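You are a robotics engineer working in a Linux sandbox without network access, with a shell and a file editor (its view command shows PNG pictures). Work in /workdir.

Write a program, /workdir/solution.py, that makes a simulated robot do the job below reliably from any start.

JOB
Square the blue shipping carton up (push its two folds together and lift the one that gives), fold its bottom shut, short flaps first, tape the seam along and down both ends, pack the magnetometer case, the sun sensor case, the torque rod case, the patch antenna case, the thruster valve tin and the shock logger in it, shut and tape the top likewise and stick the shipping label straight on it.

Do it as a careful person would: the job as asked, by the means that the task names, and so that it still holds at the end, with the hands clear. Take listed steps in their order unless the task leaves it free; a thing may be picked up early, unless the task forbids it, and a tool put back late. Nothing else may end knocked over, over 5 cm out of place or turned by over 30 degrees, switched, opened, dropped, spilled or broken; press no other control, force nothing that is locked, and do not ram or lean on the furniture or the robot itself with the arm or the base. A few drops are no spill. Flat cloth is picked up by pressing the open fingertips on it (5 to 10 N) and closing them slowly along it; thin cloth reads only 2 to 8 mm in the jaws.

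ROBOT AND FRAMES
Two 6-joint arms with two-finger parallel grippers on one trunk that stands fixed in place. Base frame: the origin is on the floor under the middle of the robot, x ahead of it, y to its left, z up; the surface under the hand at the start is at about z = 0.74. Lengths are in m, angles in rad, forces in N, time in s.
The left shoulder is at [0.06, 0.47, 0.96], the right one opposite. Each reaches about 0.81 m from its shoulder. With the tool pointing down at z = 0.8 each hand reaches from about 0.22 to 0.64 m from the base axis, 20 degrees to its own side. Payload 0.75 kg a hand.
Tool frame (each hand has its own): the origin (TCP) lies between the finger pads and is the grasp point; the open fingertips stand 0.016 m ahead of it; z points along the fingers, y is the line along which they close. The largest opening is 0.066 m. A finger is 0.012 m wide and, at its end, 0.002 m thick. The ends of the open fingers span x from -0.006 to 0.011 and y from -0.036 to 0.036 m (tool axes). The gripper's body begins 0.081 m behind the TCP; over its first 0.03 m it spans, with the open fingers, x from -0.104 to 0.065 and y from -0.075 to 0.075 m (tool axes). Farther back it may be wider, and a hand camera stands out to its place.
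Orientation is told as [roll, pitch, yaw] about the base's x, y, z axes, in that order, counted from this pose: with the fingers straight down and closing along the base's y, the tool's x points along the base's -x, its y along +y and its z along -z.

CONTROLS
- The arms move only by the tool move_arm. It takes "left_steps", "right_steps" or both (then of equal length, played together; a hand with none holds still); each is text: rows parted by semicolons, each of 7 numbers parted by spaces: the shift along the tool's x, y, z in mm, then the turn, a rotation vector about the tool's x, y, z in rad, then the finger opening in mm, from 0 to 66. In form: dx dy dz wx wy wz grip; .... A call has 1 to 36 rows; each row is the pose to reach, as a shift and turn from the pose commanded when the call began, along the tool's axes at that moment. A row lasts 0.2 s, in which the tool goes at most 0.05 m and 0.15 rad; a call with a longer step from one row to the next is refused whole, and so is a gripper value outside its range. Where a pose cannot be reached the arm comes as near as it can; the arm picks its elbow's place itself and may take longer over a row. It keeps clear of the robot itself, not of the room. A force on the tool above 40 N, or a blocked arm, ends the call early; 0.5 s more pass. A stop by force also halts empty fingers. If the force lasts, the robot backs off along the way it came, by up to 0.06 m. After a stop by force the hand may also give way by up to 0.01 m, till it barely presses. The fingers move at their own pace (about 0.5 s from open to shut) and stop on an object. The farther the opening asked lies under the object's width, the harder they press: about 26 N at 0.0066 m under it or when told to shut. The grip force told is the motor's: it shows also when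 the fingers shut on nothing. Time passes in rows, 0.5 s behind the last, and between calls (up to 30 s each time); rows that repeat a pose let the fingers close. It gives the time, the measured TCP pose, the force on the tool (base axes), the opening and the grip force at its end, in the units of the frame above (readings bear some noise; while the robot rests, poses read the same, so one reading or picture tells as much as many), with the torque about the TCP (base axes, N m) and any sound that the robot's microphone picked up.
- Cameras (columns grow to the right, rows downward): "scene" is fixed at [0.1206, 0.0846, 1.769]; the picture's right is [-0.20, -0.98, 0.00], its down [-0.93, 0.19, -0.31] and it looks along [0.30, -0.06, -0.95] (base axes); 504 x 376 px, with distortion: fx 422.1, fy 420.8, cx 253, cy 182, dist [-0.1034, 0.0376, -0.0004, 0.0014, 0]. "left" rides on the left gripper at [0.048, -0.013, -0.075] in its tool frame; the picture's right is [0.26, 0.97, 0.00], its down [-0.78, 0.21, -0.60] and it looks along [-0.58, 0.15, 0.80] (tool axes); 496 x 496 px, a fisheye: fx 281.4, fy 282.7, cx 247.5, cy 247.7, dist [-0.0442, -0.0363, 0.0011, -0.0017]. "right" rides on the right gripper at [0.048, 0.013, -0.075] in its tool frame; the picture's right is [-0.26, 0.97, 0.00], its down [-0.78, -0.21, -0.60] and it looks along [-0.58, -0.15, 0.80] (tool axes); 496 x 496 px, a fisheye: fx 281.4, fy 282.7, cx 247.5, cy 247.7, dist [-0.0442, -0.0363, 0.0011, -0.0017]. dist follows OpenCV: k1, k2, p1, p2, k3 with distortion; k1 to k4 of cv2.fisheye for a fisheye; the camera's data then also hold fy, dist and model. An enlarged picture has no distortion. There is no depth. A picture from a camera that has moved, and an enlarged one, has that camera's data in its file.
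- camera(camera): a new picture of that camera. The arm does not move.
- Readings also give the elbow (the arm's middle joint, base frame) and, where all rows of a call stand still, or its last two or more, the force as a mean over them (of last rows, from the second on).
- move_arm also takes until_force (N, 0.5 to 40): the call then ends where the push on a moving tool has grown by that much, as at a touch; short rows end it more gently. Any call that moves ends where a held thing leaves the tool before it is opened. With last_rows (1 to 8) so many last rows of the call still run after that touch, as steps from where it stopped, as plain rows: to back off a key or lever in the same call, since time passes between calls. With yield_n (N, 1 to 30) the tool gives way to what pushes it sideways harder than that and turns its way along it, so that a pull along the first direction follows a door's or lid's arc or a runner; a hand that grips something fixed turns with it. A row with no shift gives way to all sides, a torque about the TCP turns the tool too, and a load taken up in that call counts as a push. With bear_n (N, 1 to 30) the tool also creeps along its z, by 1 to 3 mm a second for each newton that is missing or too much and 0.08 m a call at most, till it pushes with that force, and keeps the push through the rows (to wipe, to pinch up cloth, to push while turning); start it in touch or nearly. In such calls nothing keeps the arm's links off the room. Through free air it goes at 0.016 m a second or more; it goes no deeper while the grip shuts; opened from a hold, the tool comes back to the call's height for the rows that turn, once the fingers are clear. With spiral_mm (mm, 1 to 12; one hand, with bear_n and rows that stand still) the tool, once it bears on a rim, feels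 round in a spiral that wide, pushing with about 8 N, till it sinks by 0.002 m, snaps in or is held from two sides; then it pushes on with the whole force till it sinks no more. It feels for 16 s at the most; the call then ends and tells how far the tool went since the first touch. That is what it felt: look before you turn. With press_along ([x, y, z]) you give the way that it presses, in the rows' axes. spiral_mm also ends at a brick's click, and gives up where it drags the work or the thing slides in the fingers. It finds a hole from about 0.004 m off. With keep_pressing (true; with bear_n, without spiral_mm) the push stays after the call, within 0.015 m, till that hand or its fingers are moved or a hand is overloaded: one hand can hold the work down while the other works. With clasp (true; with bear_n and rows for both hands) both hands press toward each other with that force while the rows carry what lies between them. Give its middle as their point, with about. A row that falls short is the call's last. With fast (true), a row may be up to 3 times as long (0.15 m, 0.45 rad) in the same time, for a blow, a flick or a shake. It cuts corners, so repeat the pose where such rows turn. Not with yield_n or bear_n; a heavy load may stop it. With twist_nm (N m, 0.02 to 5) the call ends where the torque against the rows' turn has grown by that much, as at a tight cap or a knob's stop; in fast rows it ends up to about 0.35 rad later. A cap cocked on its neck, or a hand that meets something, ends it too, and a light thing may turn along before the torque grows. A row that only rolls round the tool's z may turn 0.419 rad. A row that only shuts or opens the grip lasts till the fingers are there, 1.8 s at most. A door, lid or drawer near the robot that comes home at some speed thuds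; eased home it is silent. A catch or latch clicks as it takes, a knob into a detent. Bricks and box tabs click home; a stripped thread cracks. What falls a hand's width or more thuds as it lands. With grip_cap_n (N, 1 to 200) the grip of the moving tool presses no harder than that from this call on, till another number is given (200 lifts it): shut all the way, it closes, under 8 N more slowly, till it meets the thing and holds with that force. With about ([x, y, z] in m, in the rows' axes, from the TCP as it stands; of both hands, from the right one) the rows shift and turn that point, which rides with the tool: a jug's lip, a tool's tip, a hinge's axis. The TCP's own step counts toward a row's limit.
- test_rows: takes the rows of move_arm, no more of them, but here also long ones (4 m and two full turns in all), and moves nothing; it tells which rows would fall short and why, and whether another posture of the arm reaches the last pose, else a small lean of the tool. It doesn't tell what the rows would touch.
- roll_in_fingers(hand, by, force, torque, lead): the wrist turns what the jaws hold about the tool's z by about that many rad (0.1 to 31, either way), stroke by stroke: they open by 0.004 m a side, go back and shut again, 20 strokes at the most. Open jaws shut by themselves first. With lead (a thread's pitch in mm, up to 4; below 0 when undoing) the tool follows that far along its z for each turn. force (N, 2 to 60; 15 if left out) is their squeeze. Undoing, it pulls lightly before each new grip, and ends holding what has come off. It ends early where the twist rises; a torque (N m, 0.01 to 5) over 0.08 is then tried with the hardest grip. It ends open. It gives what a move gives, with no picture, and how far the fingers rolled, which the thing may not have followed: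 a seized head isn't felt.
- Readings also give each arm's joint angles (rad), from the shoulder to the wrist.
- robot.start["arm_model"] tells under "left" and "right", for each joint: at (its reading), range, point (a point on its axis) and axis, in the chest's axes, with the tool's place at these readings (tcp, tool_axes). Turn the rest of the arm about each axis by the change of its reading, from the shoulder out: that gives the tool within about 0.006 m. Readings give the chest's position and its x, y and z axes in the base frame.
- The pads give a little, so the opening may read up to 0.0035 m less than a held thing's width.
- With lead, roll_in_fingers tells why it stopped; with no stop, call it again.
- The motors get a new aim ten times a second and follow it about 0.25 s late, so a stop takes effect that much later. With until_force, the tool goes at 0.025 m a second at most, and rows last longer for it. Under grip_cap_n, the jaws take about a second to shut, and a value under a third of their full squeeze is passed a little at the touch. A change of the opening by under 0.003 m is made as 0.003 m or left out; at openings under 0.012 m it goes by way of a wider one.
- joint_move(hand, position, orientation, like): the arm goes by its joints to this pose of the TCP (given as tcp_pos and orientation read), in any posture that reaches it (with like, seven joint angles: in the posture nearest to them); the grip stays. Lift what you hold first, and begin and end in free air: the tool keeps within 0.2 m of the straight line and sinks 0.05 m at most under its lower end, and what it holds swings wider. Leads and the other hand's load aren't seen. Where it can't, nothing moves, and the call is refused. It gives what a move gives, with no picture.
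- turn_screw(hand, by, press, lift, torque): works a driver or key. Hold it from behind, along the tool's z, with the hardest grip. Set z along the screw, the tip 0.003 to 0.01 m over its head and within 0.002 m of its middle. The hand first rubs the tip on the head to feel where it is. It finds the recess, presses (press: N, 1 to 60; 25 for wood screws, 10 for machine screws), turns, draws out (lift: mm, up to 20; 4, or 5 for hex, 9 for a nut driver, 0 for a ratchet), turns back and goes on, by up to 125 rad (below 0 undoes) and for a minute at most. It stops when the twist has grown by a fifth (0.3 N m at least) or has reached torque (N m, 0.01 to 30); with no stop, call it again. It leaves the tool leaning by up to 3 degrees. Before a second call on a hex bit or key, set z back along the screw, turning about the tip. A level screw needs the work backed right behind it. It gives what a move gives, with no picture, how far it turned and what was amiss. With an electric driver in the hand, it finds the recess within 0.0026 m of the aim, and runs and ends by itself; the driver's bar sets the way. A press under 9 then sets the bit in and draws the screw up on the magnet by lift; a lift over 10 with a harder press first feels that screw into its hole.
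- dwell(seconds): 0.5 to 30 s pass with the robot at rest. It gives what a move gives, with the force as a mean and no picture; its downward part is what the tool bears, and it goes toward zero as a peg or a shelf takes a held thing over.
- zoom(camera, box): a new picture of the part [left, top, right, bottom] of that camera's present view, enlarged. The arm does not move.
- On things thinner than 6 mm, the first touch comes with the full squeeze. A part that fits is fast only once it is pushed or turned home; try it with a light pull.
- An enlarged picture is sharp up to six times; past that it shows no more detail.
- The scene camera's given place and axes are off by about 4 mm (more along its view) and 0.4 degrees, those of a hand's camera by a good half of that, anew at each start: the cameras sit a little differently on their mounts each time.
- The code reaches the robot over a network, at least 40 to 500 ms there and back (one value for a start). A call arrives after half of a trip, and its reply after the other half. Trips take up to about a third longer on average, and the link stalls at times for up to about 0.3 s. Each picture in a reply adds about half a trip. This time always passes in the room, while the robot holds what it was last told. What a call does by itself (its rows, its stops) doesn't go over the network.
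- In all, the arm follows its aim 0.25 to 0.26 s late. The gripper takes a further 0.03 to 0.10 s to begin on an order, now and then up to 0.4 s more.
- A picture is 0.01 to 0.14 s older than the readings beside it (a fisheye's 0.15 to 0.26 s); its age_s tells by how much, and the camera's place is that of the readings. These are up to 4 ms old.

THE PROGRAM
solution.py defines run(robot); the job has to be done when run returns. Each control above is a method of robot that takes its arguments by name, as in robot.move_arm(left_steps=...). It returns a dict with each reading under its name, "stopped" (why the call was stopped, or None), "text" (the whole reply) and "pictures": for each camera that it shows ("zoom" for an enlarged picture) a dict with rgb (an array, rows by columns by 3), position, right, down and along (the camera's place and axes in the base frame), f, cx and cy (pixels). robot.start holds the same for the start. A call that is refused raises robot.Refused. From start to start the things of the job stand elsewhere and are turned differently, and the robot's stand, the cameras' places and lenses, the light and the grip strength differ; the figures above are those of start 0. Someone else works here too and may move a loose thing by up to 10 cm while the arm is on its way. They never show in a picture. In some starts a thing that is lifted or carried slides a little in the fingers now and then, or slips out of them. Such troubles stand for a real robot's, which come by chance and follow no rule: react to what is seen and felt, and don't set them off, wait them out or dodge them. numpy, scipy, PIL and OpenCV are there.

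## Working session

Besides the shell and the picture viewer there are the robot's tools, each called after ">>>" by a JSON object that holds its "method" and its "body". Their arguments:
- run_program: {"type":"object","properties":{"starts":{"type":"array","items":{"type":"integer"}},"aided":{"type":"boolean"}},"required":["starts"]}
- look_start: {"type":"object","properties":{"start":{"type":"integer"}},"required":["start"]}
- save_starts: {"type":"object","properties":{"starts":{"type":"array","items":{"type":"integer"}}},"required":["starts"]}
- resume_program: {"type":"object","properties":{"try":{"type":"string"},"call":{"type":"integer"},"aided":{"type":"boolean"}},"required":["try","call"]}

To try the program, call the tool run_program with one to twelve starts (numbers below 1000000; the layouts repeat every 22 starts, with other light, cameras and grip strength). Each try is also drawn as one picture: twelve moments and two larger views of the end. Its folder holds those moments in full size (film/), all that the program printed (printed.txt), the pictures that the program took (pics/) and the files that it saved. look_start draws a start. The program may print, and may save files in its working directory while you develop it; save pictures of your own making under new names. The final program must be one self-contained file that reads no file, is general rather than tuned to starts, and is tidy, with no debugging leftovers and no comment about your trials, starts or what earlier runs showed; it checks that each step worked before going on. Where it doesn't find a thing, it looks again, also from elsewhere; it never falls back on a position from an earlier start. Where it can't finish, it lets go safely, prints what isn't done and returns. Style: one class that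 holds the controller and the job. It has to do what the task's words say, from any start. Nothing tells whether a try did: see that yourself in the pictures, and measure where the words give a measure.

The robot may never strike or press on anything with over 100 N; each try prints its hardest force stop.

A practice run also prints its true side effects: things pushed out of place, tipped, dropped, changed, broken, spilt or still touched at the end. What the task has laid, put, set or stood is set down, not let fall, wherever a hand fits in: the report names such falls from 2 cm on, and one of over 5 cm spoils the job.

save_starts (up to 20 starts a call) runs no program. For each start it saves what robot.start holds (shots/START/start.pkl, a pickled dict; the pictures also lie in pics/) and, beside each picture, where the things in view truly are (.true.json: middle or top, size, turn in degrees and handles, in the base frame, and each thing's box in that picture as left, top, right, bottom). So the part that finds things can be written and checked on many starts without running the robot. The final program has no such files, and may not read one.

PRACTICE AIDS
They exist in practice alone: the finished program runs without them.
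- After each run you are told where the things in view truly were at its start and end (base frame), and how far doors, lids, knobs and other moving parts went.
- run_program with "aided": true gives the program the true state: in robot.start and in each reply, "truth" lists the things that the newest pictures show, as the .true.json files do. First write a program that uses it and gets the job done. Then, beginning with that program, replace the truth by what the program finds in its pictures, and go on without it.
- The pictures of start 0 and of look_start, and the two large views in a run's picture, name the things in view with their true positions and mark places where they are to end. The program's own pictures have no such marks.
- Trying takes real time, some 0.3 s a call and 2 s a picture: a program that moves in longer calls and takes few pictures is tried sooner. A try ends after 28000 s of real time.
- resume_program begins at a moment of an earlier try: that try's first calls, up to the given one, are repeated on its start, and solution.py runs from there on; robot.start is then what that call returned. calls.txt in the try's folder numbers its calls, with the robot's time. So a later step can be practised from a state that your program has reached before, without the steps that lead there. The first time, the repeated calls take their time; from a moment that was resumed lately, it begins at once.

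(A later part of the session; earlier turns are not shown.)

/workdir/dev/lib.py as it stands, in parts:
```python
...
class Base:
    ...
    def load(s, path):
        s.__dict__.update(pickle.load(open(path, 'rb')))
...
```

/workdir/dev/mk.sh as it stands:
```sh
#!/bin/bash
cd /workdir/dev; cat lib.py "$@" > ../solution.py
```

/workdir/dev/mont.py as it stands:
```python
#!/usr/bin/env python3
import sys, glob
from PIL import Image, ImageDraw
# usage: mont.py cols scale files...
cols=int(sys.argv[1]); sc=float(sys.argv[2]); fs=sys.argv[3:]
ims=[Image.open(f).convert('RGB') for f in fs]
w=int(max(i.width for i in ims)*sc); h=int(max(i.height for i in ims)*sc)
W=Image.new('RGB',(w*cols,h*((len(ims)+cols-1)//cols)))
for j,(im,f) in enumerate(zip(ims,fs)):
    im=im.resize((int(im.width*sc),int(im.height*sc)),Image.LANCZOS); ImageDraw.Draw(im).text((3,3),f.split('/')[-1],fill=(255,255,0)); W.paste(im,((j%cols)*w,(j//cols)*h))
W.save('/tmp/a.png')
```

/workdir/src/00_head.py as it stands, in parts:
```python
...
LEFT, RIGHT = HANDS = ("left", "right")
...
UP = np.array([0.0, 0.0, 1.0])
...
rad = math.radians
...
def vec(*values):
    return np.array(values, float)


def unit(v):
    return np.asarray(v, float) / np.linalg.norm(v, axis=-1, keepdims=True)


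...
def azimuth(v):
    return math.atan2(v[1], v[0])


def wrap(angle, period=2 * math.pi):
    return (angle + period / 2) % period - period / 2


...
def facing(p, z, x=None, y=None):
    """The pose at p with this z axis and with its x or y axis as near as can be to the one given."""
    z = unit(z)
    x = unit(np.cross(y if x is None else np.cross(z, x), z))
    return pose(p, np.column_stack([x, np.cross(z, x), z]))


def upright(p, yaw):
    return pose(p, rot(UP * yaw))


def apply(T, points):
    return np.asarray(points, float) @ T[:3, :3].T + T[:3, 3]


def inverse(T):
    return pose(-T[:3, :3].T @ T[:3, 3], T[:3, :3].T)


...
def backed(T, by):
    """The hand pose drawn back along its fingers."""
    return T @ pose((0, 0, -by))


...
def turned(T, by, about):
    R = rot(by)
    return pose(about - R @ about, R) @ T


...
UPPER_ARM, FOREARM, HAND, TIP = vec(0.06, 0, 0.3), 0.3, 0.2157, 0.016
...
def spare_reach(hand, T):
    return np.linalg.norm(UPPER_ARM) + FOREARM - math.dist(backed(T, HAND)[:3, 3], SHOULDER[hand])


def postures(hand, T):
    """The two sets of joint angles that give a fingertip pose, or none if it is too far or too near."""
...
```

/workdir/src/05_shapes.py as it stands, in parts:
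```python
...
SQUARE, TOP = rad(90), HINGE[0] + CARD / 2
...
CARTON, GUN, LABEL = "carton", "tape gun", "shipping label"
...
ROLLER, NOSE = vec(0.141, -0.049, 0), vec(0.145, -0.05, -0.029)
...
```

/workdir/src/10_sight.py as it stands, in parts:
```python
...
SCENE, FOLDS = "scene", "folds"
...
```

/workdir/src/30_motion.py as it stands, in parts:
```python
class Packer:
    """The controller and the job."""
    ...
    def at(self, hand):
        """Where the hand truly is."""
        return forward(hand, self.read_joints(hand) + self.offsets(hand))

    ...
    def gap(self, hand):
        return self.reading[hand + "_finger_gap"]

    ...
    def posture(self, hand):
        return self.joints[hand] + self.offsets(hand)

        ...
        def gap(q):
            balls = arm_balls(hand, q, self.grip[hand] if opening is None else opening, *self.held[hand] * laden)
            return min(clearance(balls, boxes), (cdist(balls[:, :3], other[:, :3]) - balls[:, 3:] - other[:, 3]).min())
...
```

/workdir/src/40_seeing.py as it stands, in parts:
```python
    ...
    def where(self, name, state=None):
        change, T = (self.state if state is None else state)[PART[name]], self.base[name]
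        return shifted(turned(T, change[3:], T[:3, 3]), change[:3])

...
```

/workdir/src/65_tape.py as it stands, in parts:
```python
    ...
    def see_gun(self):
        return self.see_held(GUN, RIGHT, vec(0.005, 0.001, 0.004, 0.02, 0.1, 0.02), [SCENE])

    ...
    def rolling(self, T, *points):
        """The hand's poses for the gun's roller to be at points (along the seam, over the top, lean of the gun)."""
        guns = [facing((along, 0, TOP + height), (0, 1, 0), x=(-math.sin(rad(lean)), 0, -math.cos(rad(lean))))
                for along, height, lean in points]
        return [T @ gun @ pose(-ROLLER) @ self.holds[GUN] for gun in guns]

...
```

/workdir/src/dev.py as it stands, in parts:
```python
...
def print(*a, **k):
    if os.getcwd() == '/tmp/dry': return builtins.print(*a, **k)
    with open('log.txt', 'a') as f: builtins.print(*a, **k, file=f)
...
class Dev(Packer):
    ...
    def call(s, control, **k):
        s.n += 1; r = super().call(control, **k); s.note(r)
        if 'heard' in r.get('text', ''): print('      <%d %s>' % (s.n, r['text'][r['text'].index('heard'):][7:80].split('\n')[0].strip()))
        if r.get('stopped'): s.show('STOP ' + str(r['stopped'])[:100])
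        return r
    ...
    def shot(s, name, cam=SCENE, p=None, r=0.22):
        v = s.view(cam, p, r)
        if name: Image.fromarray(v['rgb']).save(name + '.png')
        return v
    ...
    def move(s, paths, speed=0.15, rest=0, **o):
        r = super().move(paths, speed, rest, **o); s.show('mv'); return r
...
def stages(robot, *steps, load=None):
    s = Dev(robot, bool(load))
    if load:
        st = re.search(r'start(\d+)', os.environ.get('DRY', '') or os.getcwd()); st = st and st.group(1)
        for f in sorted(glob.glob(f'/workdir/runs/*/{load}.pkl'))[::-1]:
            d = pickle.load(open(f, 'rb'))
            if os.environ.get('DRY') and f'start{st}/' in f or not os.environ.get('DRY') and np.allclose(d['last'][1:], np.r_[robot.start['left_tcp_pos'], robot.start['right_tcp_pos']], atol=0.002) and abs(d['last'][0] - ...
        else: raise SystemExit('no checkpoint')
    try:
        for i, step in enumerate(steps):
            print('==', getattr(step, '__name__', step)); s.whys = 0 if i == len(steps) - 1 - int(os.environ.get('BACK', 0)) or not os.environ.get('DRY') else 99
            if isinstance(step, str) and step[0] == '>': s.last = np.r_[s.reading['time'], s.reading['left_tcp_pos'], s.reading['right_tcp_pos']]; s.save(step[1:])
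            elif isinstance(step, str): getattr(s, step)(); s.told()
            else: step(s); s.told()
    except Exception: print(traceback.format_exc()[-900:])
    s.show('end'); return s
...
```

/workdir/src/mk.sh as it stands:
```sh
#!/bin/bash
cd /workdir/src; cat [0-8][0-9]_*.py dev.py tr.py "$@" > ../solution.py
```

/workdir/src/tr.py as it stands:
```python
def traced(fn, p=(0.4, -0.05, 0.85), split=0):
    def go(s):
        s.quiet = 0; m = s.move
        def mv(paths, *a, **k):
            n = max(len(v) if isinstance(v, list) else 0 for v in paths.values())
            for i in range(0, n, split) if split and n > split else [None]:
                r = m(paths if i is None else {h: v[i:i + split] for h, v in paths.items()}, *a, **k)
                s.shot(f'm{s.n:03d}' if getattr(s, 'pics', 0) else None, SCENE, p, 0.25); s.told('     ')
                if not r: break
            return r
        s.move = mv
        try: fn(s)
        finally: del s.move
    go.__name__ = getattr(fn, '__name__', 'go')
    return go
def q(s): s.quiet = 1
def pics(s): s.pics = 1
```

>>> {"method": "resume_program", "body": {"try": "075_start0", "call": 210, "aided": true}}

```text
start 0: the program ran to its end; ended at 474 s after 28 calls; force stops 0; side effects: ship carton back bottom is still touched; ship gun is still touched; picture: runs/076_start0/film.png
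truly, at the start (base frame, m): blue shipping carton middle [0.391, -0.018, 0.742], turned -96.0 degrees; magnetometer case middle [0.532, 0.235, 0.754], turned -41.0 degrees; blue shipping carton inside top [0.346, -0.013, 0.828], turned -96.0 degrees; sun sensor case middle [0.585, 0.082, 0.753], turned 87.0 degrees; torque rod case middle [0.401, 0.359, 0.754], turned -23.0 degrees; patch antenna case middle [0.442, 0.157, 0.751], turned 100.0 degrees; thruster valve tin middle [0.304, 0.316, 0.756], turned 8.0 degrees; shock logger middle [0.334, 0.212, 0.75], turned 44.0 degrees; shipping label middle [0.658, -0.363, 0.815], turned -92.0 degrees; blue shipping carton left wall middle [0.394, 0.017, 0.749], turned to 2.0 degrees (shut 90.0, open 0.0); blue shipping carton left top flap middle [0.484, 0.008, 0.749], turned to 0.0 degrees (shut 90.0, open 0.0); blue shipping carton left bottom flap middle [0.305, 0.026, 0.749], turned to 0.0 degrees (shut 90.0, open 0.0); blue shipping carton back bottom flap middle [0.28, -0.177, 0.752], turned to 0.0 degrees (shut 90.0, open 0.0); blue shipping carton front bottom flap middle [0.297, -0.008, 0.742], turned to 0.0 degrees (shut 90.0, open 0.0); blue shipping carton back wall middle [0.374, -0.187, 0.752], turned to 178.0 degrees (shut 90.0, open 0.0); blue shipping carton front top flap middle [0.484, -0.027, 0.742], turned to 0.0 degrees (shut 90.0, open 0.0)
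truly, at the end (base frame, m): blue shipping carton middle [0.305, -0.173, 0.876], turned -31.0 degrees; magnetometer case middle [0.532, 0.235, 0.754], turned -41.0 degrees; blue shipping carton inside top [0.35, -0.098, 0.921], turned -31.0 degrees; torque rod case middle [0.401, 0.359, 0.754], turned -23.0 degrees; patch antenna case middle [0.442, 0.157, 0.751], turned 100.0 degrees; thruster valve tin middle [0.304, 0.316, 0.756], turned 8.0 degrees; shock logger middle [0.334, 0.212, 0.75], turned 44.0 degrees; shipping label middle [0.658, -0.363, 0.815], turned -92.0 degrees; blue shipping carton back bottom flap middle [0.367, -0.058, 0.927], turned to 90.3 degrees (shut 90.0, open 0.0); blue shipping carton back wall middle [0.389, -0.021, 0.876], turned to 88.0 degrees (shut 90.0, open 0.0); red tape gun middle [0.396, -0.121, 1.112], turned -175.0 degrees; blue shipping carton left bottom flap middle [0.28, -0.055, 0.922], turned to 91.3 degrees (shut 90.0, open 0.0); blue shipping carton right bottom flap middle [0.414, -0.139, 0.923], turned to 90.5 degrees (shut 90.0, open 0.0); blue shipping carton front bottom flap middle [0.327, -0.136, 0.927], turned to 89.8 degrees (shut 90.0, open 0.0); blue shipping carton right wall middle [0.452, -0.159, 0.876], turned to 92.0 degrees (shut 90.0, open 0.0); blue shipping carton back top flap middle [0.39, -0.019, 0.783], turned to -2.8 degrees (shut 90.0, open 0.0)
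truly, parts that move: blue shipping carton left wall turns from 90 (shut) to 0 (open) degrees: 2 at the start, 2 to 92.1 on the way, 92.1 at the end; blue shipping carton left top flap turns from 90 (shut) to 0 (open) degrees: 0 at the start, 0 to 0 on the way, 0 at the end; blue shipping carton left bottom flap turns from 90 (shut) to 0 (open) degrees: 0 at the start, 0 to 91.4 on the way, 91.3 at the end; blue shipping carton back bottom flap turns from 90 (shut) to 0 (open) degrees: 0 at the start, 0 to 90.3 on the way, 90.3 at the end; blue shipping carton front bottom flap turns from 90 (shut) to 0 (open) degrees: 0 at the start, 0 to 90.3 on the way, 89.8 at the end; blue shipping carton back wall turns from 90 (shut) to 0 (open) degrees: 178 at the start, 87.9 to 178 on the way, 88 at the end; blue shipping carton front top flap turns from 90 (shut) to 0 (open) degrees: 0 at the start, 0 to 0 on the way, 0 at the end; blue shipping carton right bottom flap turns from 90 (shut) to 0 (open) degrees: 90.6 at the start, 90.5 to 90.6 on the way, 90.5 at the end
```

```bash
cd /workdir/runs/076_start0; cat log.txt | cut -c1-160;  python3 ../../dev/mont.py 3 1 a.png b.png c.png
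```

```text
from /workdir/runs/075_start0/mid.pkl
== second
(0.045, -0.007, 40) roller [39 -7  7] lean 42 roll -1 yaw -1 F [-3  4  0] g21.8
      <212 rip>
(0.065, -0.007, 50) roller [61 -4  6] lean 51 roll -0 yaw -1 F [-4  3  0] g22.1
      <213 rip>
(0.085, -0.007, 57) roller [82 -4  5] lean 58 roll -0 yaw -1 F [-5  4  1] g22.1
      <214 rip, rip>
(0.105, -0.007, 64) roller [103  -3   4] lean 65 roll -0 yaw -1 F [-6  4  0] g22.1
(0.12, -0.007, 68) roller [118  -2   3] lean 69 roll 0 yaw -0 F [-5  3  0] g22.1
(0.11828989928337165, -0.008126851056446309, 68) roller [118  -3   2] lean 69 roll 0 yaw -1 F [ 6 -5  2] g22.1
(0.1167860619515673, -0.008635328211222069, 68) roller [116  -2   3] lean 69 roll -0 yaw -1 F [ 7 -6 -1] g22.1
(0.11566987298107781, -0.008464101615137755, 68) roller [116  -2   3] lean 69 roll -0 yaw -1 F [ 7 -6 -1] g22.1
(0.11507596123493896, -0.007633823722716554, 68) roller [115  -2   3] lean 69 roll -0 yaw -1 F [ 6 -2 -1] g22.1
(0.135, -0.007, 68) roller [139   1 -11] lean 67 roll 0 yaw -0 F [-7  5 -5] g21.8
(0.135, -0.015, 68) roller [140   1 -21] lean 66 roll -0 yaw 0 F [ 0 -1 -3] g21.8
(0.116, -0.015, 68) roller [128   1 -24] lean 65 roll -1 yaw -0 F [10 -6 -5] g23.0
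(0.116, -0.025, 68) roller [126   1 -34] lean 66 roll -1 yaw -0 F [ 4  0 -2] g23.0
(0.116, -0.035, 68) roller [126   1 -43] lean 66 roll -1 yaw 0 F [ 3  0 -2] g23.0
(0.116, -0.045, 68) roller [125   0 -53] lean 66 roll -0 yaw -0 F [ 4  0 -1] g23.0
(0.116, -0.055, 68) roller [125   0 -63] lean 66 roll -1 yaw -0 F [ 4  0 -1] g23.0
(0.116, -0.065, 68) roller [124   0 -73] lean 66 roll -1 yaw -0 F [ 5  0 -2] g23.0
(0.116, -0.065, 62) roller [124   0 -73] lean 60 roll -0 yaw -0 F [ 8 -4 -7] g23.0
(0.116, -0.065, 56) roller [123   0 -72] lean 54 roll -0 yaw 0 F [ 6 -4 -6] g23.0
(0.116, -0.065, 50) roller [125   1 -68] lean 48 roll -0 yaw 0 F [ 8 -5 -4] g23.0
(0.116, -0.065, 45) roller [130  -1 -67] lean 43 roll -1 yaw -0 F [ 8 -5 -3] g23.0
(0.116, -0.065, 40) roller [135  -3 -65] lean 37 roll -1 yaw -1 F [ 9 -3 -2] g23.0
(0.116, -0.065, 35) roller [138  -3 -61] lean 32 roll -2 yaw -0 F [11 -4 -1] g23.0
(0.16, -0.065, 45) roller [166  -1 -69] lean 44 roll -0 yaw 0 F [-4  5 -5] g22.7
      <237 snap>
(0.0, 0.04, 0) roller [-2 -3 42] lean 0 roll -0 yaw 0 F [ 2  6 -8] g22.1
 truth ([0.305, -0.173, 0.876], -31.0, 90) lw=92 ltf=-0 lbf=91 bbf=90 fbf=90 bw=88 ftf=1 btf=-0 rw=92 rbf=90 rtf=0 gun [0.396, -0.121, 1.112] -175.0 89
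== >e
checkpoint e call 238
[238] t=473 end | l [ 0.379 -0.039  0.929] e[ 2 -5 22] F[-1  2 16] g39.2 | r [ 0.387 -0.09   1.155] e[2 1 2] F[-5 -4 -8] g22.1/26
```

View /tmp/a.png

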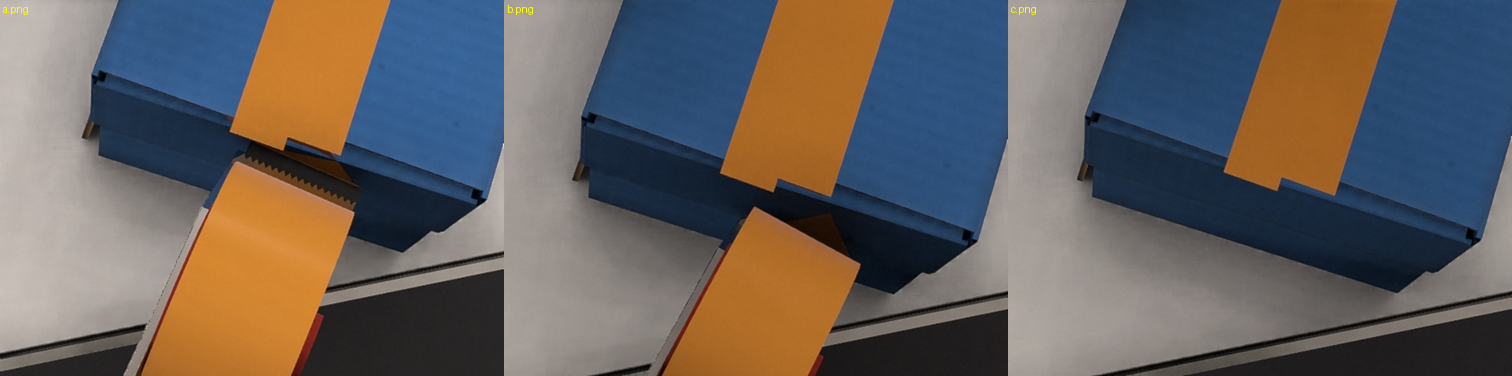

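```bash
cd /workdir/src; python3 - <<'E'
import json,numpy as np,math
for st in range(0,20,4):
    for t in json.load(open(f'/workdir/shots/{st}/pics/000_scene.true.json'))['things']:
        if 'gun' in t['name']:
            a=math.radians(t['yaw']); d=np.subtract(t['handles'][0],t['centre']); print(st,t['yaw'],np.round([d[0]*math.cos(a)+d[1]*math.sin(a),-d[0]*math.sin(a)+d[1]*math.cos(a),d[2]],4))
E
cat > tlib.py <<'E'
def true_gun(s):
    g = s.truth[GUN]; c = vec(*g['centre']); d = unit(vec(*g['handles'][0]) - c); w = s.where(CARTON)[:3, 1]
    e1 = unit(w - d * (w @ d)); e2 = np.cross(d, e1)
    a = min(np.radians(np.arange(-30, 30, 0.25)), key=lambda a: abs((e1 * math.cos(a) + e2 * math.sin(a))[2] - math.cos(rad(g['tilt']))) + 0.1 * abs(a))
    return facing(c, e1 * math.cos(a) + e2 * math.sin(a), x=-d) @ upright((0, 0, 0), -math.atan2(0.017, 0.094))
def true_carton(s):
    c = s.truth['front bottom flap']; b = s.truth['back bottom flap']; T = s.where(CARTON); a = azimuth(T[:3, 0])
    m = (vec(*c['centre']) + vec(*b['centre'])) / 2
    return upright((*m[:2], T[2, 3]), a + wrap(rad(s.truth[CARTON]['yaw']) - a, math.pi))
def desc(G): return '%s lean %.0f roll %.0f yaw %.0f' % (np.round((apply(G, ROLLER) - (0, 0, TOP)) * 1000).astype(int), *np.degrees([math.atan2(-G[0, 0], -G[2, 0]), math.asin(G[2, 2]), math.asin(G[0, 2])]))
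def RR(s, *points, speed=0.025, pic=None, look=True):
    T = s.where(CARTON); Packer.move(s, {RIGHT: s.rolling(T, *points)}, speed, rest=1)
    G = inverse(T) @ s.at(RIGHT) @ inverse(s.holds[GUN]); t = ''
    if look and not os.environ.get('DRY'):
        s.shot(pic, SCENE, apply(T, (apply(G, ROLLER)[0], 0, TOP)), 0.08 if pic else 0.25); t = '| true ' + desc(inverse(true_carton(s)) @ true_gun(s))
    print(np.round(np.multiply(points[-1], (1000, 1000, 1))).astype(int), desc(G), 'F', np.round(T[:3, :3].T @ s.reading['right_force']).astype(int), 'g%.1f' % (s.gap(RIGHT) * 1000), t)
E
cat > t2.py <<'E'
def second(s):
    s.quiet = 1; T = s.where(CARTON)
    for p in (0.045, -0.003, 40), (0.085, 0, 57), (0.12, 0.003, 68): RR(s, p)
    RR(s, (0.135, -0.002, 75)); RR(s, (0.14, -0.012, 80), pic='a')
    for h in (-0.012, -0.025, -0.04, -0.055): RR(s, (0.124, h, 80))
    for h in (-0.055, -0.04, -0.025): RR(s, (0.112, h, 80))
    s.shot('b', SCENE, apply(T, (0.12, 0, TOP)), 0.08)
    RR(s, (0.16, -0.025, 45)); RR(s, (0.16, 0.04, 45), (0.0, 0.04, 0), speed=0.08); s.shot('c', SCENE, apply(T, (0.12, 0, TOP)), 0.08)
def run(robot): stages(robot, second, '>e', load='mid')
E
./mk.sh tlib.py t2.py; ./dry.py 0 | tail -8 | cut -c1-200
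```

```text
[112 -55  80] [112   0 -55] lean 80 roll 0 yaw -0 F [ 0 -1  0] g0.0 
[112 -40  80] [112   0 -40] lean 80 roll 0 yaw -0 F [ 0 -1  0] g0.0 
[112 -25  80] [112   0 -25] lean 80 roll 0 yaw -0 F [ 0 -1  0] g0.0 
[160 -25  45] [160   0 -25] lean 45 roll -0 yaw -0 F [ 0 -1  0] g0.0 
[ 0 40  0] [ 0  0 40] lean -0 roll -0 yaw 0 F [ 0 -1  0] g0.0 
== >e
checkpoint e call 226
dry end 0 38.800000000000004
```

>>> {"method": "resume_program", "body": {"try": "075_start0", "call": 210, "aided": true}}

```text
start 0: the program ran to its end; ended at 466 s after 30 calls; force stops 0; side effects: ship carton back bottom is still touched; ship gun is still touched; picture: runs/077_start0/film.png
truly, at the start (base frame, m): blue shipping carton middle [0.391, -0.018, 0.742], turned -96.0 degrees; magnetometer case middle [0.532, 0.235, 0.754], turned -41.0 degrees; blue shipping carton inside top [0.346, -0.013, 0.828], turned -96.0 degrees; sun sensor case middle [0.585, 0.082, 0.753], turned 87.0 degrees; torque rod case middle [0.401, 0.359, 0.754], turned -23.0 degrees; patch antenna case middle [0.442, 0.157, 0.751], turned 100.0 degrees; thruster valve tin middle [0.304, 0.316, 0.756], turned 8.0 degrees; shock logger middle [0.334, 0.212, 0.75], turned 44.0 degrees; shipping label middle [0.658, -0.363, 0.815], turned -92.0 degrees; blue shipping carton left wall middle [0.394, 0.017, 0.749], turned to 2.0 degrees (shut 90.0, open 0.0); blue shipping carton left top flap middle [0.484, 0.008, 0.749], turned to 0.0 degrees (shut 90.0, open 0.0); blue shipping carton left bottom flap middle [0.305, 0.026, 0.749], turned to 0.0 degrees (shut 90.0, open 0.0); blue shipping carton back bottom flap middle [0.28, -0.177, 0.752], turned to 0.0 degrees (shut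 90.0, open 0.0); blue shipping carton front bottom flap middle [0.297, -0.008, 0.742], turned to 0.0 degrees (shut 90.0, open 0.0); blue shipping carton back wall middle [0.374, -0.187, 0.752], turned to 178.0 degrees (shut 90.0, open 0.0); blue shipping carton front top flap middle [0.484, -0.027, 0.742], turned to 0.0 degrees (shut 90.0, open 0.0)
truly, at the end (base frame, m): blue shipping carton middle [0.306, -0.173, 0.876], turned -31.0 degrees; magnetometer case middle [0.532, 0.235, 0.754], turned -41.0 degrees; blue shipping carton inside top [0.35, -0.099, 0.921], turned -31.0 degrees; torque rod case middle [0.401, 0.359, 0.754], turned -23.0 degrees; patch antenna case middle [0.442, 0.157, 0.751], turned 100.0 degrees; thruster valve tin middle [0.304, 0.316, 0.756], turned 8.0 degrees; shock logger middle [0.334, 0.212, 0.75], turned 44.0 degrees; shipping label middle [0.658, -0.363, 0.815], turned -92.0 degrees; blue shipping carton back bottom flap middle [0.367, -0.058, 0.927], turned to 90.3 degrees (shut 90.0, open 0.0); blue shipping carton back wall middle [0.389, -0.021, 0.876], turned to 87.9 degrees (shut 90.0, open 0.0); red tape gun middle [0.396, -0.12, 1.111], turned 111.0 degrees; blue shipping carton left bottom flap middle [0.281, -0.056, 0.922], turned to 91.3 degrees (shut 90.0, open 0.0); blue shipping carton right bottom flap middle [0.414, -0.139, 0.923], turned to 90.5 degrees (shut 90.0, open 0.0); blue shipping carton front bottom flap middle [0.328, -0.136, 0.927], turned to 90.0 degrees (shut 90.0, open 0.0); blue shipping carton right wall middle [0.452, -0.159, 0.876], turned to 92.1 degrees (shut 90.0, open 0.0); blue shipping carton back top flap middle [0.39, -0.019, 0.783], turned to -2.7 degrees (shut 90.0, open 0.0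)
truly, parts that move: blue shipping carton left wall turns from 90 (shut) to 0 (open) degrees: 2 at the start, 2 to 2 on the way, 2 at the end; blue shipping carton left top flap turns from 90 (shut) to 0 (open) degrees: 0 at the start, 0 to 0 on the way, 0 at the end; blue shipping carton left bottom flap turns from 90 (shut) to 0 (open) degrees: 0 at the start, 0 to 91.3 on the way, 91.3 at the end; blue shipping carton back bottom flap turns from 90 (shut) to 0 (open) degrees: 0 at the start, 0 to 90.3 on the way, 90.3 at the end; blue shipping carton front bottom flap turns from 90 (shut) to 0 (open) degrees: 0 at the start, 0 to 90.3 on the way, 90 at the end; blue shipping carton back wall turns from 90 (shut) to 0 (open) degrees: 178 at the start, 87.9 to 178 on the way, 87.9 at the end; blue shipping carton front top flap turns from 90 (shut) to 0 (open) degrees: 0 at the start, 0 to 0 on the way, 0 at the end; blue shipping carton right bottom flap turns from 90 (shut) to 0 (open) degrees: 90.5 at the start, 90.5 to 90.5 on the way, 90.5 at the end
```

```bash
cd /workdir/runs/077_start0; cat log.txt | cut -c1-160;  python3 ../../dev/mont.py 3 1 a.png b.png c.png
```

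```text
from /workdir/runs/075_start0/mid.pkl
== second
      <211 rip>
[45 -3 40] [42 -5  8] lean 41 roll -1 yaw -0 F [-3  4 -1] g21.8 | true [36  0 13] lean 41 roll 2 yaw 2
      <213 rip, rip>
[85  0 57] [83 -3  7] lean 57 roll -0 yaw -0 F [-5  4 -1] g21.8 | true [79  1 14] lean 57 roll 2 yaw 2
[120   3  68] [120  -1   7] lean 68 roll -0 yaw -0 F [-5  3 -1] g21.8 | true [117   4  13] lean 68 roll 1 yaw 4
      <217 rip>
[135  -2  75] [139   1  -8] lean 73 roll -0 yaw -0 F [-5  4 -3] g21.8 | true [136   3  -1] lean 73 roll 1 yaw 3
[140 -12  80] [142   0 -18] lean 79 roll -0 yaw 0 F [-7  5 -3] g21.8 | true [140   3 -11] lean 78 roll 1 yaw 4
      <221 rip>
[124 -12  80] [136  -1 -20] lean 78 roll -1 yaw -1 F [11 -4 -6] g22.1 | true [136   6 -19] lean 75 roll -0 yaw 4
[124 -25  80] [135   0 -33] lean 78 roll -1 yaw -1 F [ 6  0 -1] g22.1 | true [136   6 -32] lean 75 roll -0 yaw 4
      <225 rip>
[124 -40  80] [134   0 -48] lean 78 roll -1 yaw -1 F [ 5  0 -2] g22.1 | true [137   7 -47] lean 76 roll 0 yaw 4
[124 -55  80] [133   0 -63] lean 78 roll -1 yaw -0 F [ 6  0 -2] g22.1 | true [137   8 -63] lean 75 roll 0 yaw 5
[112 -55  80] [123  -1 -63] lean 78 roll -1 yaw -1 F [11 -4 -7] g23.5 | true [137  21 -78] lean 70 roll -1 yaw 10
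[112 -40  80] [121   0 -51] lean 77 roll -1 yaw -0 F [ 6 -1 -8] g23.8 | true [138  25 -68] lean 68 roll -2 yaw 12
[112 -25  80] [121  -1 -36] lean 77 roll -1 yaw -0 F [ 2  1 -8] g23.8 | true [138  27 -52] lean 68 roll -1 yaw 12
[160 -25  45] [165   0 -28] lean 44 roll -0 yaw 1 F [ 1 -1 -7] g23.5 | true [187  20 -31] lean 36 roll 5 yaw 9
      <238 snap>
[ 0 40  0] [-2 -2 42] lean 0 roll -0 yaw -0 F [ 2  6 -8] g22.1 | true [-2 -6 43] lean -1 roll -1 yaw -2
 truth ([0.306, -0.173, 0.876], -31.0, 90) lw=92 ltf=-0 lbf=91 bbf=90 fbf=90 bw=88 ftf=1 btf=-3 rw=92 rbf=90 rtf=0 gun [0.396, -0.12, 1.111] 112.0 91
== >e
checkpoint e call 240
[240] t=466 end | l [ 0.379 -0.04   0.929] e[ 2 -6 22] F[-1  1 15] g39.2 | r [ 0.387 -0.09   1.154] e[2 1 2] F[-5 -4 -8] g22.1/26
```

View /tmp/a.png

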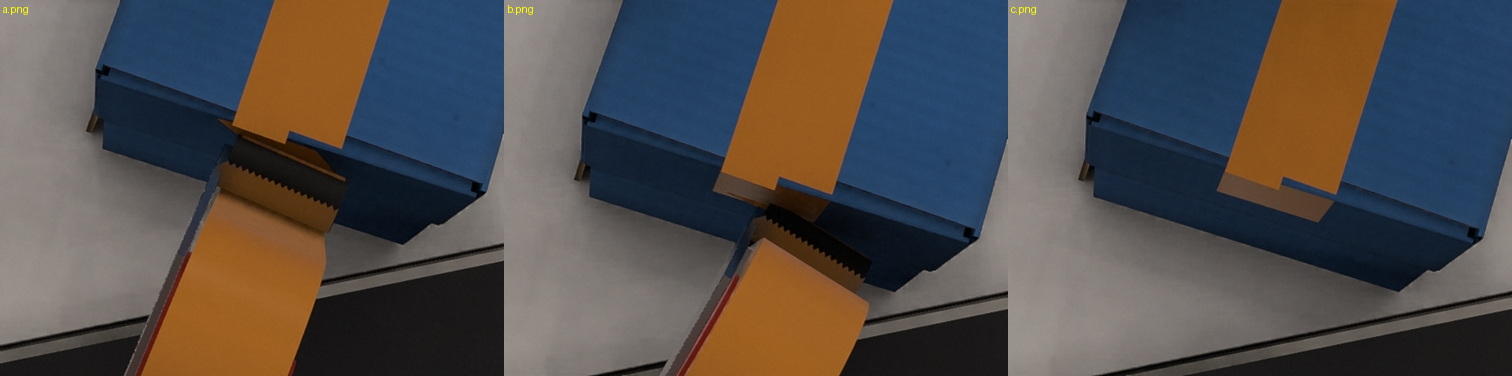

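```bash
cd /workdir/src; cat > t3.py <<'E'
def second(s):
    s.quiet = 1; s.see_gun(); T = s.where(CARTON)
    for t in (-15, -35, -55):
        RR(s, (-0.16, -0.055, t), (-0.142, -0.055, t), speed=0.04)
        for u in (-0.132, -0.126, -0.12, -0.112): RR(s, (u, -0.055, t))
        RR(s, (-0.118, -0.03, t)); RR(s, (-0.15, -0.03, t), look=False)
def run(robot): stages(robot, second, '>e', load='gu')
E
./mk.sh tlib.py t3.py; ./dry.py 0 | tail -8 | cut -c1-200
```

```text
Traceback (most recent call last):
  File "<string>", line 1560, in stages
  File "<string>", line 1630, in second
  File "<string>", line 1622, in RR
  File "<string>", line 626, in move
Failed: the right hand can't reach [ 0.64 -0.18  1.13]

dry end 0 0
```

```bash
cd /workdir/src; cat > t4.py <<'E'
def second(s):
    T = s.where(CARTON); H = s.holds[GUN]; print(H, np.degrees(math.atan2(H[0,2],-H[2,2])))
    q = s.posture(RIGHT)
    for t in (-15, -25, -35, -45, -55):
        P = s.rolling(T, (-0.14, -0.055, t))[0]; print(t, P[:3,3], round(spare_reach(RIGHT, P),3), [np.round(q,2) for q in postures(RIGHT, P)])
def run(robot): stages(robot, second, load='gu')
E
./mk.sh tlib.py t4.py; ./dry.py 0 | tail -12 | cut -c1-200
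```

```text
from /workdir/runs/074_start0/gu.pkl
== second
[[ 0.807  0.006  0.591 -0.038]
 [ 0.021 -1.    -0.019 -0.017]
 [ 0.59   0.027 -0.807 -0.02 ]
 [ 0.     0.     0.     1.   ]] 36.21974153312544
-15 [ 0.542 -0.188  1.038] 0.124 [array([ 0.26,  0.3 ,  1.5 ,  0.99,  0.95, -1.11]), array([ 0.26,  0.3 ,  1.5 , -2.15, -0.95,  2.04])]
-25 [ 0.566 -0.203  1.022] 0.101 [array([ 0.19,  0.44,  1.37,  1.06,  1.1 , -1.05]), array([ 0.19,  0.44,  1.37, -2.08, -1.1 ,  2.09])]
-35 [ 0.587 -0.215  1.002] 0.08 [array([ 0.13,  0.58,  1.24,  1.13,  1.22, -0.97]), array([ 0.13,  0.58,  1.24, -2.01, -1.22,  2.17])]
-45 [ 0.604 -0.226  0.978] 0.061 [array([ 0.09,  0.73,  1.1 ,  1.2 ,  1.34, -0.88]), array([ 0.09,  0.73,  1.1 , -1.95, -1.34,  2.26])]
-55 [ 0.618 -0.234  0.95 ] 0.044 [array([ 0.06,  0.89,  0.96,  1.27,  1.43, -0.78]), array([ 0.06,  0.89,  0.96, -1.88, -1.43,  2.36])]
dry end 0 0
```

```bash
cd /workdir/src; python3 - <<'E'
s=open('dev.py').read()
s=s.replace("""        else: raise SystemExit('no checkpoint')
""","""        else: raise SystemExit('no checkpoint')
        if os.environ.get('DRY'): s.call('dwell', seconds=0.5)
""")
open('dev.py','w').write(s)
E
./mk.sh tlib.py t3.py; ./dry.py 0 | tail -4 | cut -c1-200
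```

```text
[-150  -30  -55] [-150    0  -30] lean -55 roll -0 yaw 0 F [ 0 -1  0] g0.0 
== >e
checkpoint e call 211
dry end 0 39.4
```

>>> {"method": "resume_program", "body": {"try": "074_start0", "call": 188, "aided": true}}

```text
start 0: the program ran to its end; ended at 423 s after 40 calls; force stops 0; side effects: ship carton back bottom is still touched; ship carton front bottom is still touched; ship gun is still touched; picture: runs/078_start0/film.png
truly, at the start (base frame, m): blue shipping carton middle [0.391, -0.018, 0.742], turned -96.0 degrees; magnetometer case middle [0.532, 0.235, 0.754], turned -41.0 degrees; blue shipping carton inside top [0.346, -0.013, 0.828], turned -96.0 degrees; sun sensor case middle [0.585, 0.082, 0.753], turned 87.0 degrees; torque rod case middle [0.401, 0.359, 0.754], turned -23.0 degrees; patch antenna case middle [0.442, 0.157, 0.751], turned 100.0 degrees; thruster valve tin middle [0.304, 0.316, 0.756], turned 8.0 degrees; shock logger middle [0.334, 0.212, 0.75], turned 44.0 degrees; shipping label middle [0.658, -0.363, 0.815], turned -92.0 degrees; blue shipping carton left wall middle [0.394, 0.017, 0.749], turned to 2.0 degrees (shut 90.0, open 0.0); blue shipping carton left top flap middle [0.484, 0.008, 0.749], turned to 0.0 degrees (shut 90.0, open 0.0); blue shipping carton left bottom flap middle [0.305, 0.026, 0.749], turned to 0.0 degrees (shut 90.0, open 0.0); blue shipping carton back bottom flap middle [0.28, -0.177, 0.752], turned to 0.0 degrees (shut 90.0, open 0.0); blue shipping carton front bottom flap middle [0.297, -0.008, 0.742], turned to 0.0 degrees (shut 90.0, open 0.0); blue shipping carton back wall middle [0.374, -0.187, 0.752], turned to 178.0 degrees (shut 90.0,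 open 0.0); blue shipping carton front top flap middle [0.484, -0.027, 0.742], turned to 0.0 degrees (shut 90.0, open 0.0)
truly, at the end (base frame, m): blue shipping carton middle [0.305, -0.172, 0.876], turned -31.0 degrees; magnetometer case middle [0.532, 0.235, 0.754], turned -41.0 degrees; blue shipping carton inside top [0.351, -0.098, 0.921], turned -31.0 degrees; sun sensor case middle [0.585, 0.082, 0.753], turned 87.0 degrees; torque rod case middle [0.401, 0.359, 0.754], turned -23.0 degrees; patch antenna case middle [0.442, 0.157, 0.751], turned 100.0 degrees; thruster valve tin middle [0.304, 0.316, 0.756], turned 8.0 degrees; shock logger middle [0.334, 0.212, 0.75], turned 44.0 degrees; shipping label middle [0.658, -0.363, 0.815], turned -92.0 degrees; blue shipping carton left bottom flap middle [0.282, -0.054, 0.922], turned to 91.3 degrees (shut 90.0, open 0.0); blue shipping carton back bottom flap middle [0.368, -0.057, 0.927], turned to 90.3 degrees (shut 90.0, open 0.0); blue shipping carton front bottom flap middle [0.328, -0.135, 0.927], turned to 90.3 degrees (shut 90.0, open 0.0); red tape gun middle [0.604, -0.251, 0.932], turned 150.0 degrees; blue shipping carton left wall middle [0.244, -0.032, 0.876], turned to 92.1 degrees (shut 90.0, open 0.0); blue shipping carton back wall middle [0.39, -0.02, 0.876], turned to 87.9 degrees (shut 90.0, open 0.0); blue shipping carton right bottom flap middle [0.414, -0.139, 0.923], turned to 90.5 degrees (shut 90.0, open 0.0)
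truly, parts that move: blue shipping carton left wall turns from 90 (shut) to 0 (open) degrees: 2 at the start, 2 to 92.1 on the way, 92.1 at the end; blue shipping carton left top flap turns from 90 (shut) to 0 (open) degrees: 0 at the start, 0 to 0 on the way, 0 at the end; blue shipping carton left bottom flap turns from 90 (shut) to 0 (open) degrees: 0 at the start, 0 to 91.4 on the way, 91.3 at the end; blue shipping carton back bottom flap turns from 90 (shut) to 0 (open) degrees: 0 at the start, 0 to 90.3 on the way, 90.3 at the end; blue shipping carton front bottom flap turns from 90 (shut) to 0 (open) degrees: 0 at the start, 0 to 90.3 on the way, 90.3 at the end; blue shipping carton back wall turns from 90 (shut) to 0 (open) degrees: 178 at the start, 87.9 to 178 on the way, 87.9 at the end; blue shipping carton front top flap turns from 90 (shut) to 0 (open) degrees: 0 at the start, 0 to 0 on the way, 0 at the end; blue shipping carton right bottom flap turns from 90 (shut) to 0 (open) degrees: 90.6 at the start, 90.5 to 90.6 on the way, 90.5 at the end
```

```bash
cd /workdir/runs/078_start0; cat log.txt | cut -c1-160
```

```text
from /workdir/runs/074_start0/gu.pkl
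== second
[-142  -55  -15] [-145    0  -55] lean -15 roll 0 yaw -0 F [-7 -6 -3] g21.8 | true [-147   -3  -56] lean -14 roll -1 yaw 0
[-132  -55  -15] [-135   -1  -56] lean -15 roll 0 yaw -0 F [-6 -6 -3] g21.8 | true [-140   -3  -58] lean -14 roll -1 yaw 0
[-126  -55  -15] [-134    0  -56] lean -14 roll -0 yaw -0 F [-8 -6 -4] g21.8 | true [-138   -3  -57] lean -13 roll -1 yaw 0
[-120  -55  -15] [-133    0  -57] lean -13 roll -0 yaw -0 F [-9 -5 -3] g21.8 | true [-137   -4  -59] lean -12 roll -2 yaw 0
[-112  -55  -15] [-128    1  -57] lean -12 roll -0 yaw -0 F [-10  -6  -3] g22.1 | true [-137   -4  -61] lean -10 roll -2 yaw 0
[-118  -30  -15] [-128    1  -31] lean -13 roll -0 yaw -0 F [ 0 -2 -8] g22.1 | true [-137   -5  -36] lean -11 roll -2 yaw 0
[-150  -30  -15] [-154    0  -31] lean -14 roll 0 yaw -0 F [ 6  7 -5] g21.8 
[-142  -55  -35] [-145    0  -59] lean -34 roll 0 yaw -0 F [-8 -6 -3] g21.8 | true [-149   -2  -64] lean -33 roll -2 yaw -1
[-132  -55  -35] [-136    0  -59] lean -34 roll 0 yaw -0 F [-8 -5 -5] g21.8 | true [-140   -4  -65] lean -32 roll -2 yaw 0
[-126  -55  -35] [-134    1  -61] lean -33 roll -0 yaw -0 F [-10  -6  -5] g21.8 | true [-138    1  -66] lean -32 roll -2 yaw -1
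[-120  -55  -35] [-134    2  -61] lean -32 roll -0 yaw -0 F [-12  -6  -5] g21.8 | true [-137    4  -66] lean -31 roll -3 yaw -3
[-112  -55  -35] [-128    2  -62] lean -32 roll -1 yaw -0 F [-12  -6  -4] g22.4 | true [-137    4  -72] lean -29 roll -3 yaw -3
[-118  -30  -35] [-128    1  -33] lean -33 roll -0 yaw -0 F [-2 -1 -8] g22.4 | true [-139    3  -43] lean -29 roll -3 yaw -4
[-150  -30  -35] [-154    0  -33] lean -34 roll -0 yaw 0 F [ 7  5 -6] g21.8 
[-142  -55  -55] [-144    2  -62] lean -54 roll 0 yaw -0 F [-11  -7  -6] g21.8 | true [-146   -1  -71] lean -52 roll -3 yaw -0
[-132  -55  -55] [-136    2  -61] lean -54 roll 0 yaw -0 F [-11  -7  -6] g21.8 | true [-137   -3  -69] lean -52 roll -3 yaw 0
[-126  -55  -55] [-136    1  -63] lean -53 roll -0 yaw 0 F [-14  -6  -6] g21.8 | true [-137   -1  -71] lean -51 roll -3 yaw -0
[-120  -55  -55] [-134    1  -63] lean -52 roll -1 yaw 1 F [-15  -6  -6] g22.1 | true [-138    3  -75] lean -49 roll -4 yaw -2
[-112  -55  -55] [-129    2  -63] lean -52 roll -1 yaw 1 F [-15  -6  -5] g22.7 | true [-137    5  -81] lean -47 roll -4 yaw -2
[-118  -30  -55] [-128    3  -38] lean -53 roll -1 yaw -0 F [-2  0 -8] g23.0 | true [-137    4  -57] lean -47 roll -3 yaw -2
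[-150  -30  -55] [-153    2  -34] lean -54 roll 0 yaw -0 F [10  6 -4] g23.0 
 truth ([0.305, -0.172, 0.876], -31.0, 90) lw=92 ltf=-0 lbf=91 bbf=90 fbf=90 bw=88 ftf=1 btf=-0 rw=92 rbf=90 rtf=0 gun [0.604, -0.25, 0.932] 150.0 93
== >e
checkpoint e call 228
[228] t=423 end | l [ 0.305 -0.066  0.932] e[ 8 -8 31] F[ 2 -1 16] g65.8 | r [ 0.631 -0.241  0.977] e[ 0 -1 -1] F[-12   0  -4] g23.0/26
```

```bash
cd /workdir/runs; python3 - <<'E'
import pickle,numpy as np,math,glob
np.set_printoptions(precision=3,suppress=True)
for f in ['042_start2/t3.pkl','048_start2/t7.pkl','050_start2/t2.pkl']:
    d=pickle.load(open(f,'rb')); print(f,d.get('H'))
E
grep -n -B2 -A22 "^def gunpose" 042_start2/solution.py | cut -c1-240; cat 050_start2/printed.txt | cut -c1-200 | tail -40
```

```text
042_start2/t3.pkl [[ 0.793 -0.001  0.609 -0.05 ]
 [ 0.005 -1.    -0.008 -0.022]
 [ 0.609  0.009 -0.793 -0.021]
 [ 0.     0.     0.     1.   ]]
048_start2/t7.pkl [[ 0.793 -0.001  0.609 -0.05 ]
 [ 0.005 -1.    -0.008 -0.022]
 [ 0.609  0.009 -0.793 -0.021]
 [ 0.     0.     0.     1.   ]]
050_start2/t2.pkl [[ 0.793 -0.001  0.609 -0.05 ]
 [ 0.005 -1.    -0.008 -0.022]
 [ 0.609  0.009 -0.793 -0.021]
 [ 0.     0.     0.     1.   ]]
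323-    def rep(s, name=None, p=(0.38, -0.02, 0.9), r=0.22): s.show(); s.shot(name, 'scene', p, r); s.state(name or '')
324-ROLLER=vec(0.141,-0.05,0)
325:def gunpose(at,u,tau):
326-    x=-UP*math.cos(tau)-u*math.sin(tau); T=facing((0,0,0),np.cross(UP,u),x=x); T[:3,3]=at-T[:3,:3]@ROLLER; return T
327-def run(robot):
328-    s = Dev(robot); s.restore('/workdir/runs/040_start2/t1.pkl'); C, u = s.C, s.u; w = -np.cross(UP, u)
329-    W = lambda a, b, t=0: gunpose(C + u * a + UP * b - w * 0.002, u, rad(t)) @ s.H
330-    s.move({LEFT: [shifted(s.aim(LEFT), UP * 0.04), (shifted(s.aim(LEFT), UP * 0.05 + w * 0.1), 0.04)]})
331-    L = facing(C + w * 0.062 + u * 0.0, -UP * math.cos(rad(40)) - w * math.sin(rad(40)) - u * 0.1, y=u); L = L if L[:3, 0] @ w < 0 else L @ pose(R=rot(UP * math.pi))
332-    s.move({LEFT: shifted(L, UP * 0.04)}); s.move({LEFT: shifted(L, -UP * 0.010)}, speed=0.04); s.show()
333-    s.move({RIGHT: [W(0.05, 0.006, 22)]}, speed=0.04); s.rep('a', C, 0.18); s.shot('l1', LEFT)
334-    s.move({RIGHT: [W(0.115, 0.006, 45), W(0.127, 0.004, 45), W(0.133, -0.003, 45), W(0.128, -0.015, 45), W(0.126, -0.05, 45)]}, speed=0.03); s.rep('b', C + u * 0.04, 0.2); s.save('t2')
335-    for t in (35, 25):
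336-        s.move({RIGHT: W(0.126 + (45 - t) * 0.0003, -0.05, t)}, speed=0.03); s.show()
337-    s.move({RIGHT: W(0.16, -0.05, 25)}, speed=0.03); s.show(); s.move({RIGHT: W(0.19, -0.05, 45)}, speed=0.03); s.rep('d', C + u * 0.12, 0.14); s.shot('l2', LEFT); s.save('t3')
201 (-0.11, -0.03, -15) [-21.  -3.  -1.] 43.0
    202 heard: rip
202 (-0.11, -0.015, -15) [-21.  -3.  -1.] 43.0
203 (-0.118, 0.008, -15) [-7. -1.  1.] 17.0
    204 heard: rip
204 (-0.11, 0.003, -15) [-17.  -1.   3.] 33.0
205 (-0.09, 0.0, -12.0) [-30.  -1.   7.] 24.0
206 (-0.07, 0.0, -9.0) [-33.   1.   9.] 22.0
207 (-0.05, 0.0, -6.0) [-1.  2. 12.] 23.0
    208 heard: snap, rip
208 (-0.03, 0.0, -3.0) [-0.  5. 12.] 23.0
    209 heard: rip
209 (-0.01, 0.0, 0.0) [-0.  5. 12.] 22.0
[209] t=356  | l [ 0.339 -0.005  0.932] e[-1 -6 21] F[-1  3 18] g66.0 | r [ 0.432 -0.044  1.132] e[ 0  0 12] F[5 5 2] g21.7
e carton ([0.341, -0.111, 0.876], -34.0, 90) lw=92 rw=92 bw=88 ltf=-0 rbf=91 lbf=93 bbf=90 btf=0 rtf=0 fbf=90 ftf=1 gun ([0.577, -0.159, 1.031], -138.0, 88)
checkpoint t1 call 210
    215 heard: rip, rip
215 (0.02, 0.002, 12.0) [ 2.  5. 11.] 8.0
    216 heard: rip
216 (0.05, 0.002, 24.000000000000004) [-0.  5. 12.] 7.0
    217 heard: rip, rip
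217 (0.08, 0.002, 36.0) [-3.  4. 12.] 7.0
    218 heard: rip
218 (0.11, 0.002, 48.0) [-4.  4. 13.] 8.0
219 (0.132, -0.002, 60) [ 5. -0. -4.] 19.0
220 (0.125, -0.008, 60) [ 9. -1. -8.] 43.0
    221 heard: rip
221 (0.114, -0.015, 60) [ 17.  -1. -10.] 41.0
    222 heard: rip
222 (0.114, -0.03, 60) [15. -1. -9.] 12.0
223 (0.114, -0.045, 60) [15.  0. -9.] 12.0
checkpoint t2 call 223
    224 heard: snap
224 (0.116, -0.045, 45) [12. -3. -9.] 39.0
225 (0.11900000000000001, -0.045, 35) [13.  0. -2.] 33.0
226 (0.12200000000000001, -0.045, 25) [14.  1.  2.] 29.0
227 (0.122, -0.06, 25) [21.  7. 10.] -3.0
228 (0.17, -0.06, 45) [5. 1. 0.] 17.0
[228] t=413  | l [0.424 0.009 0.933] e[ 1 -3 22] F[-2  4 17] g40.1 | r [0.163 0.138 1.026] e[-1  1  2] F[ 2 -6 -4] g22.0
f carton ([0.341, -0.111, 0.876], -34.0, 90) lw=92 rw=92 bw=88 ltf=-0 rbf=91 lbf=93 bbf=90 btf=0 rtf=0 fbf=90 ftf=1 gun ([0.577, -0.159, 1.031], -138.0, 88)
```

```bash
cd /workdir/src; cat >> tlib.py <<'E'
def hold_now(s):
    s.shot(None, SCENE, s.at(RIGHT)[:3, 3], 0.25)
    if os.environ.get('DRY'): return
    for tag, H in ('est', s.holds[GUN]), ('true', inverse(true_gun(s)) @ s.at(RIGHT)): print(tag, 'hold', H[:3, 3], 'pitch %.1f twist x %.1f z %.1f' % tuple(np.degrees([math.atan2(H[0, 2], -H[2, 2]), math.asin(H[2, 1]), math.asin(H[0, 1])])))
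E
cat > t3.py <<'E'
GUN_GRASP, GUN_PITCH, STEEP = facing((-0.046, -0.0175, -0.025), -UP, x=(1, 0, 0)), 53, 66
GUN_HOLD = turned(GUN_GRASP, (0, -rad(GUN_PITCH), 0), backed(GUN_GRASP, TIP)[:3, 3])
def second(s):
    s.quiet = 1; s.see_gun(); T = s.where(CARTON); hold_now(s)
    for t in (-15, -40):
        RR(s, (-0.16, -0.055, t), (-0.142, -0.055, t), speed=0.04)
        for u in (-0.128, -0.12, -0.112, -0.104): RR(s, (u, -0.055, t))
        RR(s, (-0.108, -0.03, t)); RR(s, (-0.15, -0.03, t), look=False)
    hold_now(s)
def run(robot): stages(robot, 'take_gun', '>gu', second, load='lo')
E
./mk.sh tlib.py t3.py; ./dry.py 0 | tail -4 | cut -c1-200
```

```text
[-104  -55  -40] [-104    0  -55] lean -40 roll 0 yaw 0 F [ 0 -1  0] g0.0 
[-108  -30  -40] [-108    0  -30] lean -40 roll -0 yaw -0 F [ 0 -1  0] g0.0 
[-150  -30  -40] [-150    0  -30] lean -40 roll 0 yaw 0 F [ 0 -1  0] g0.0 
dry end 0 59.4
```

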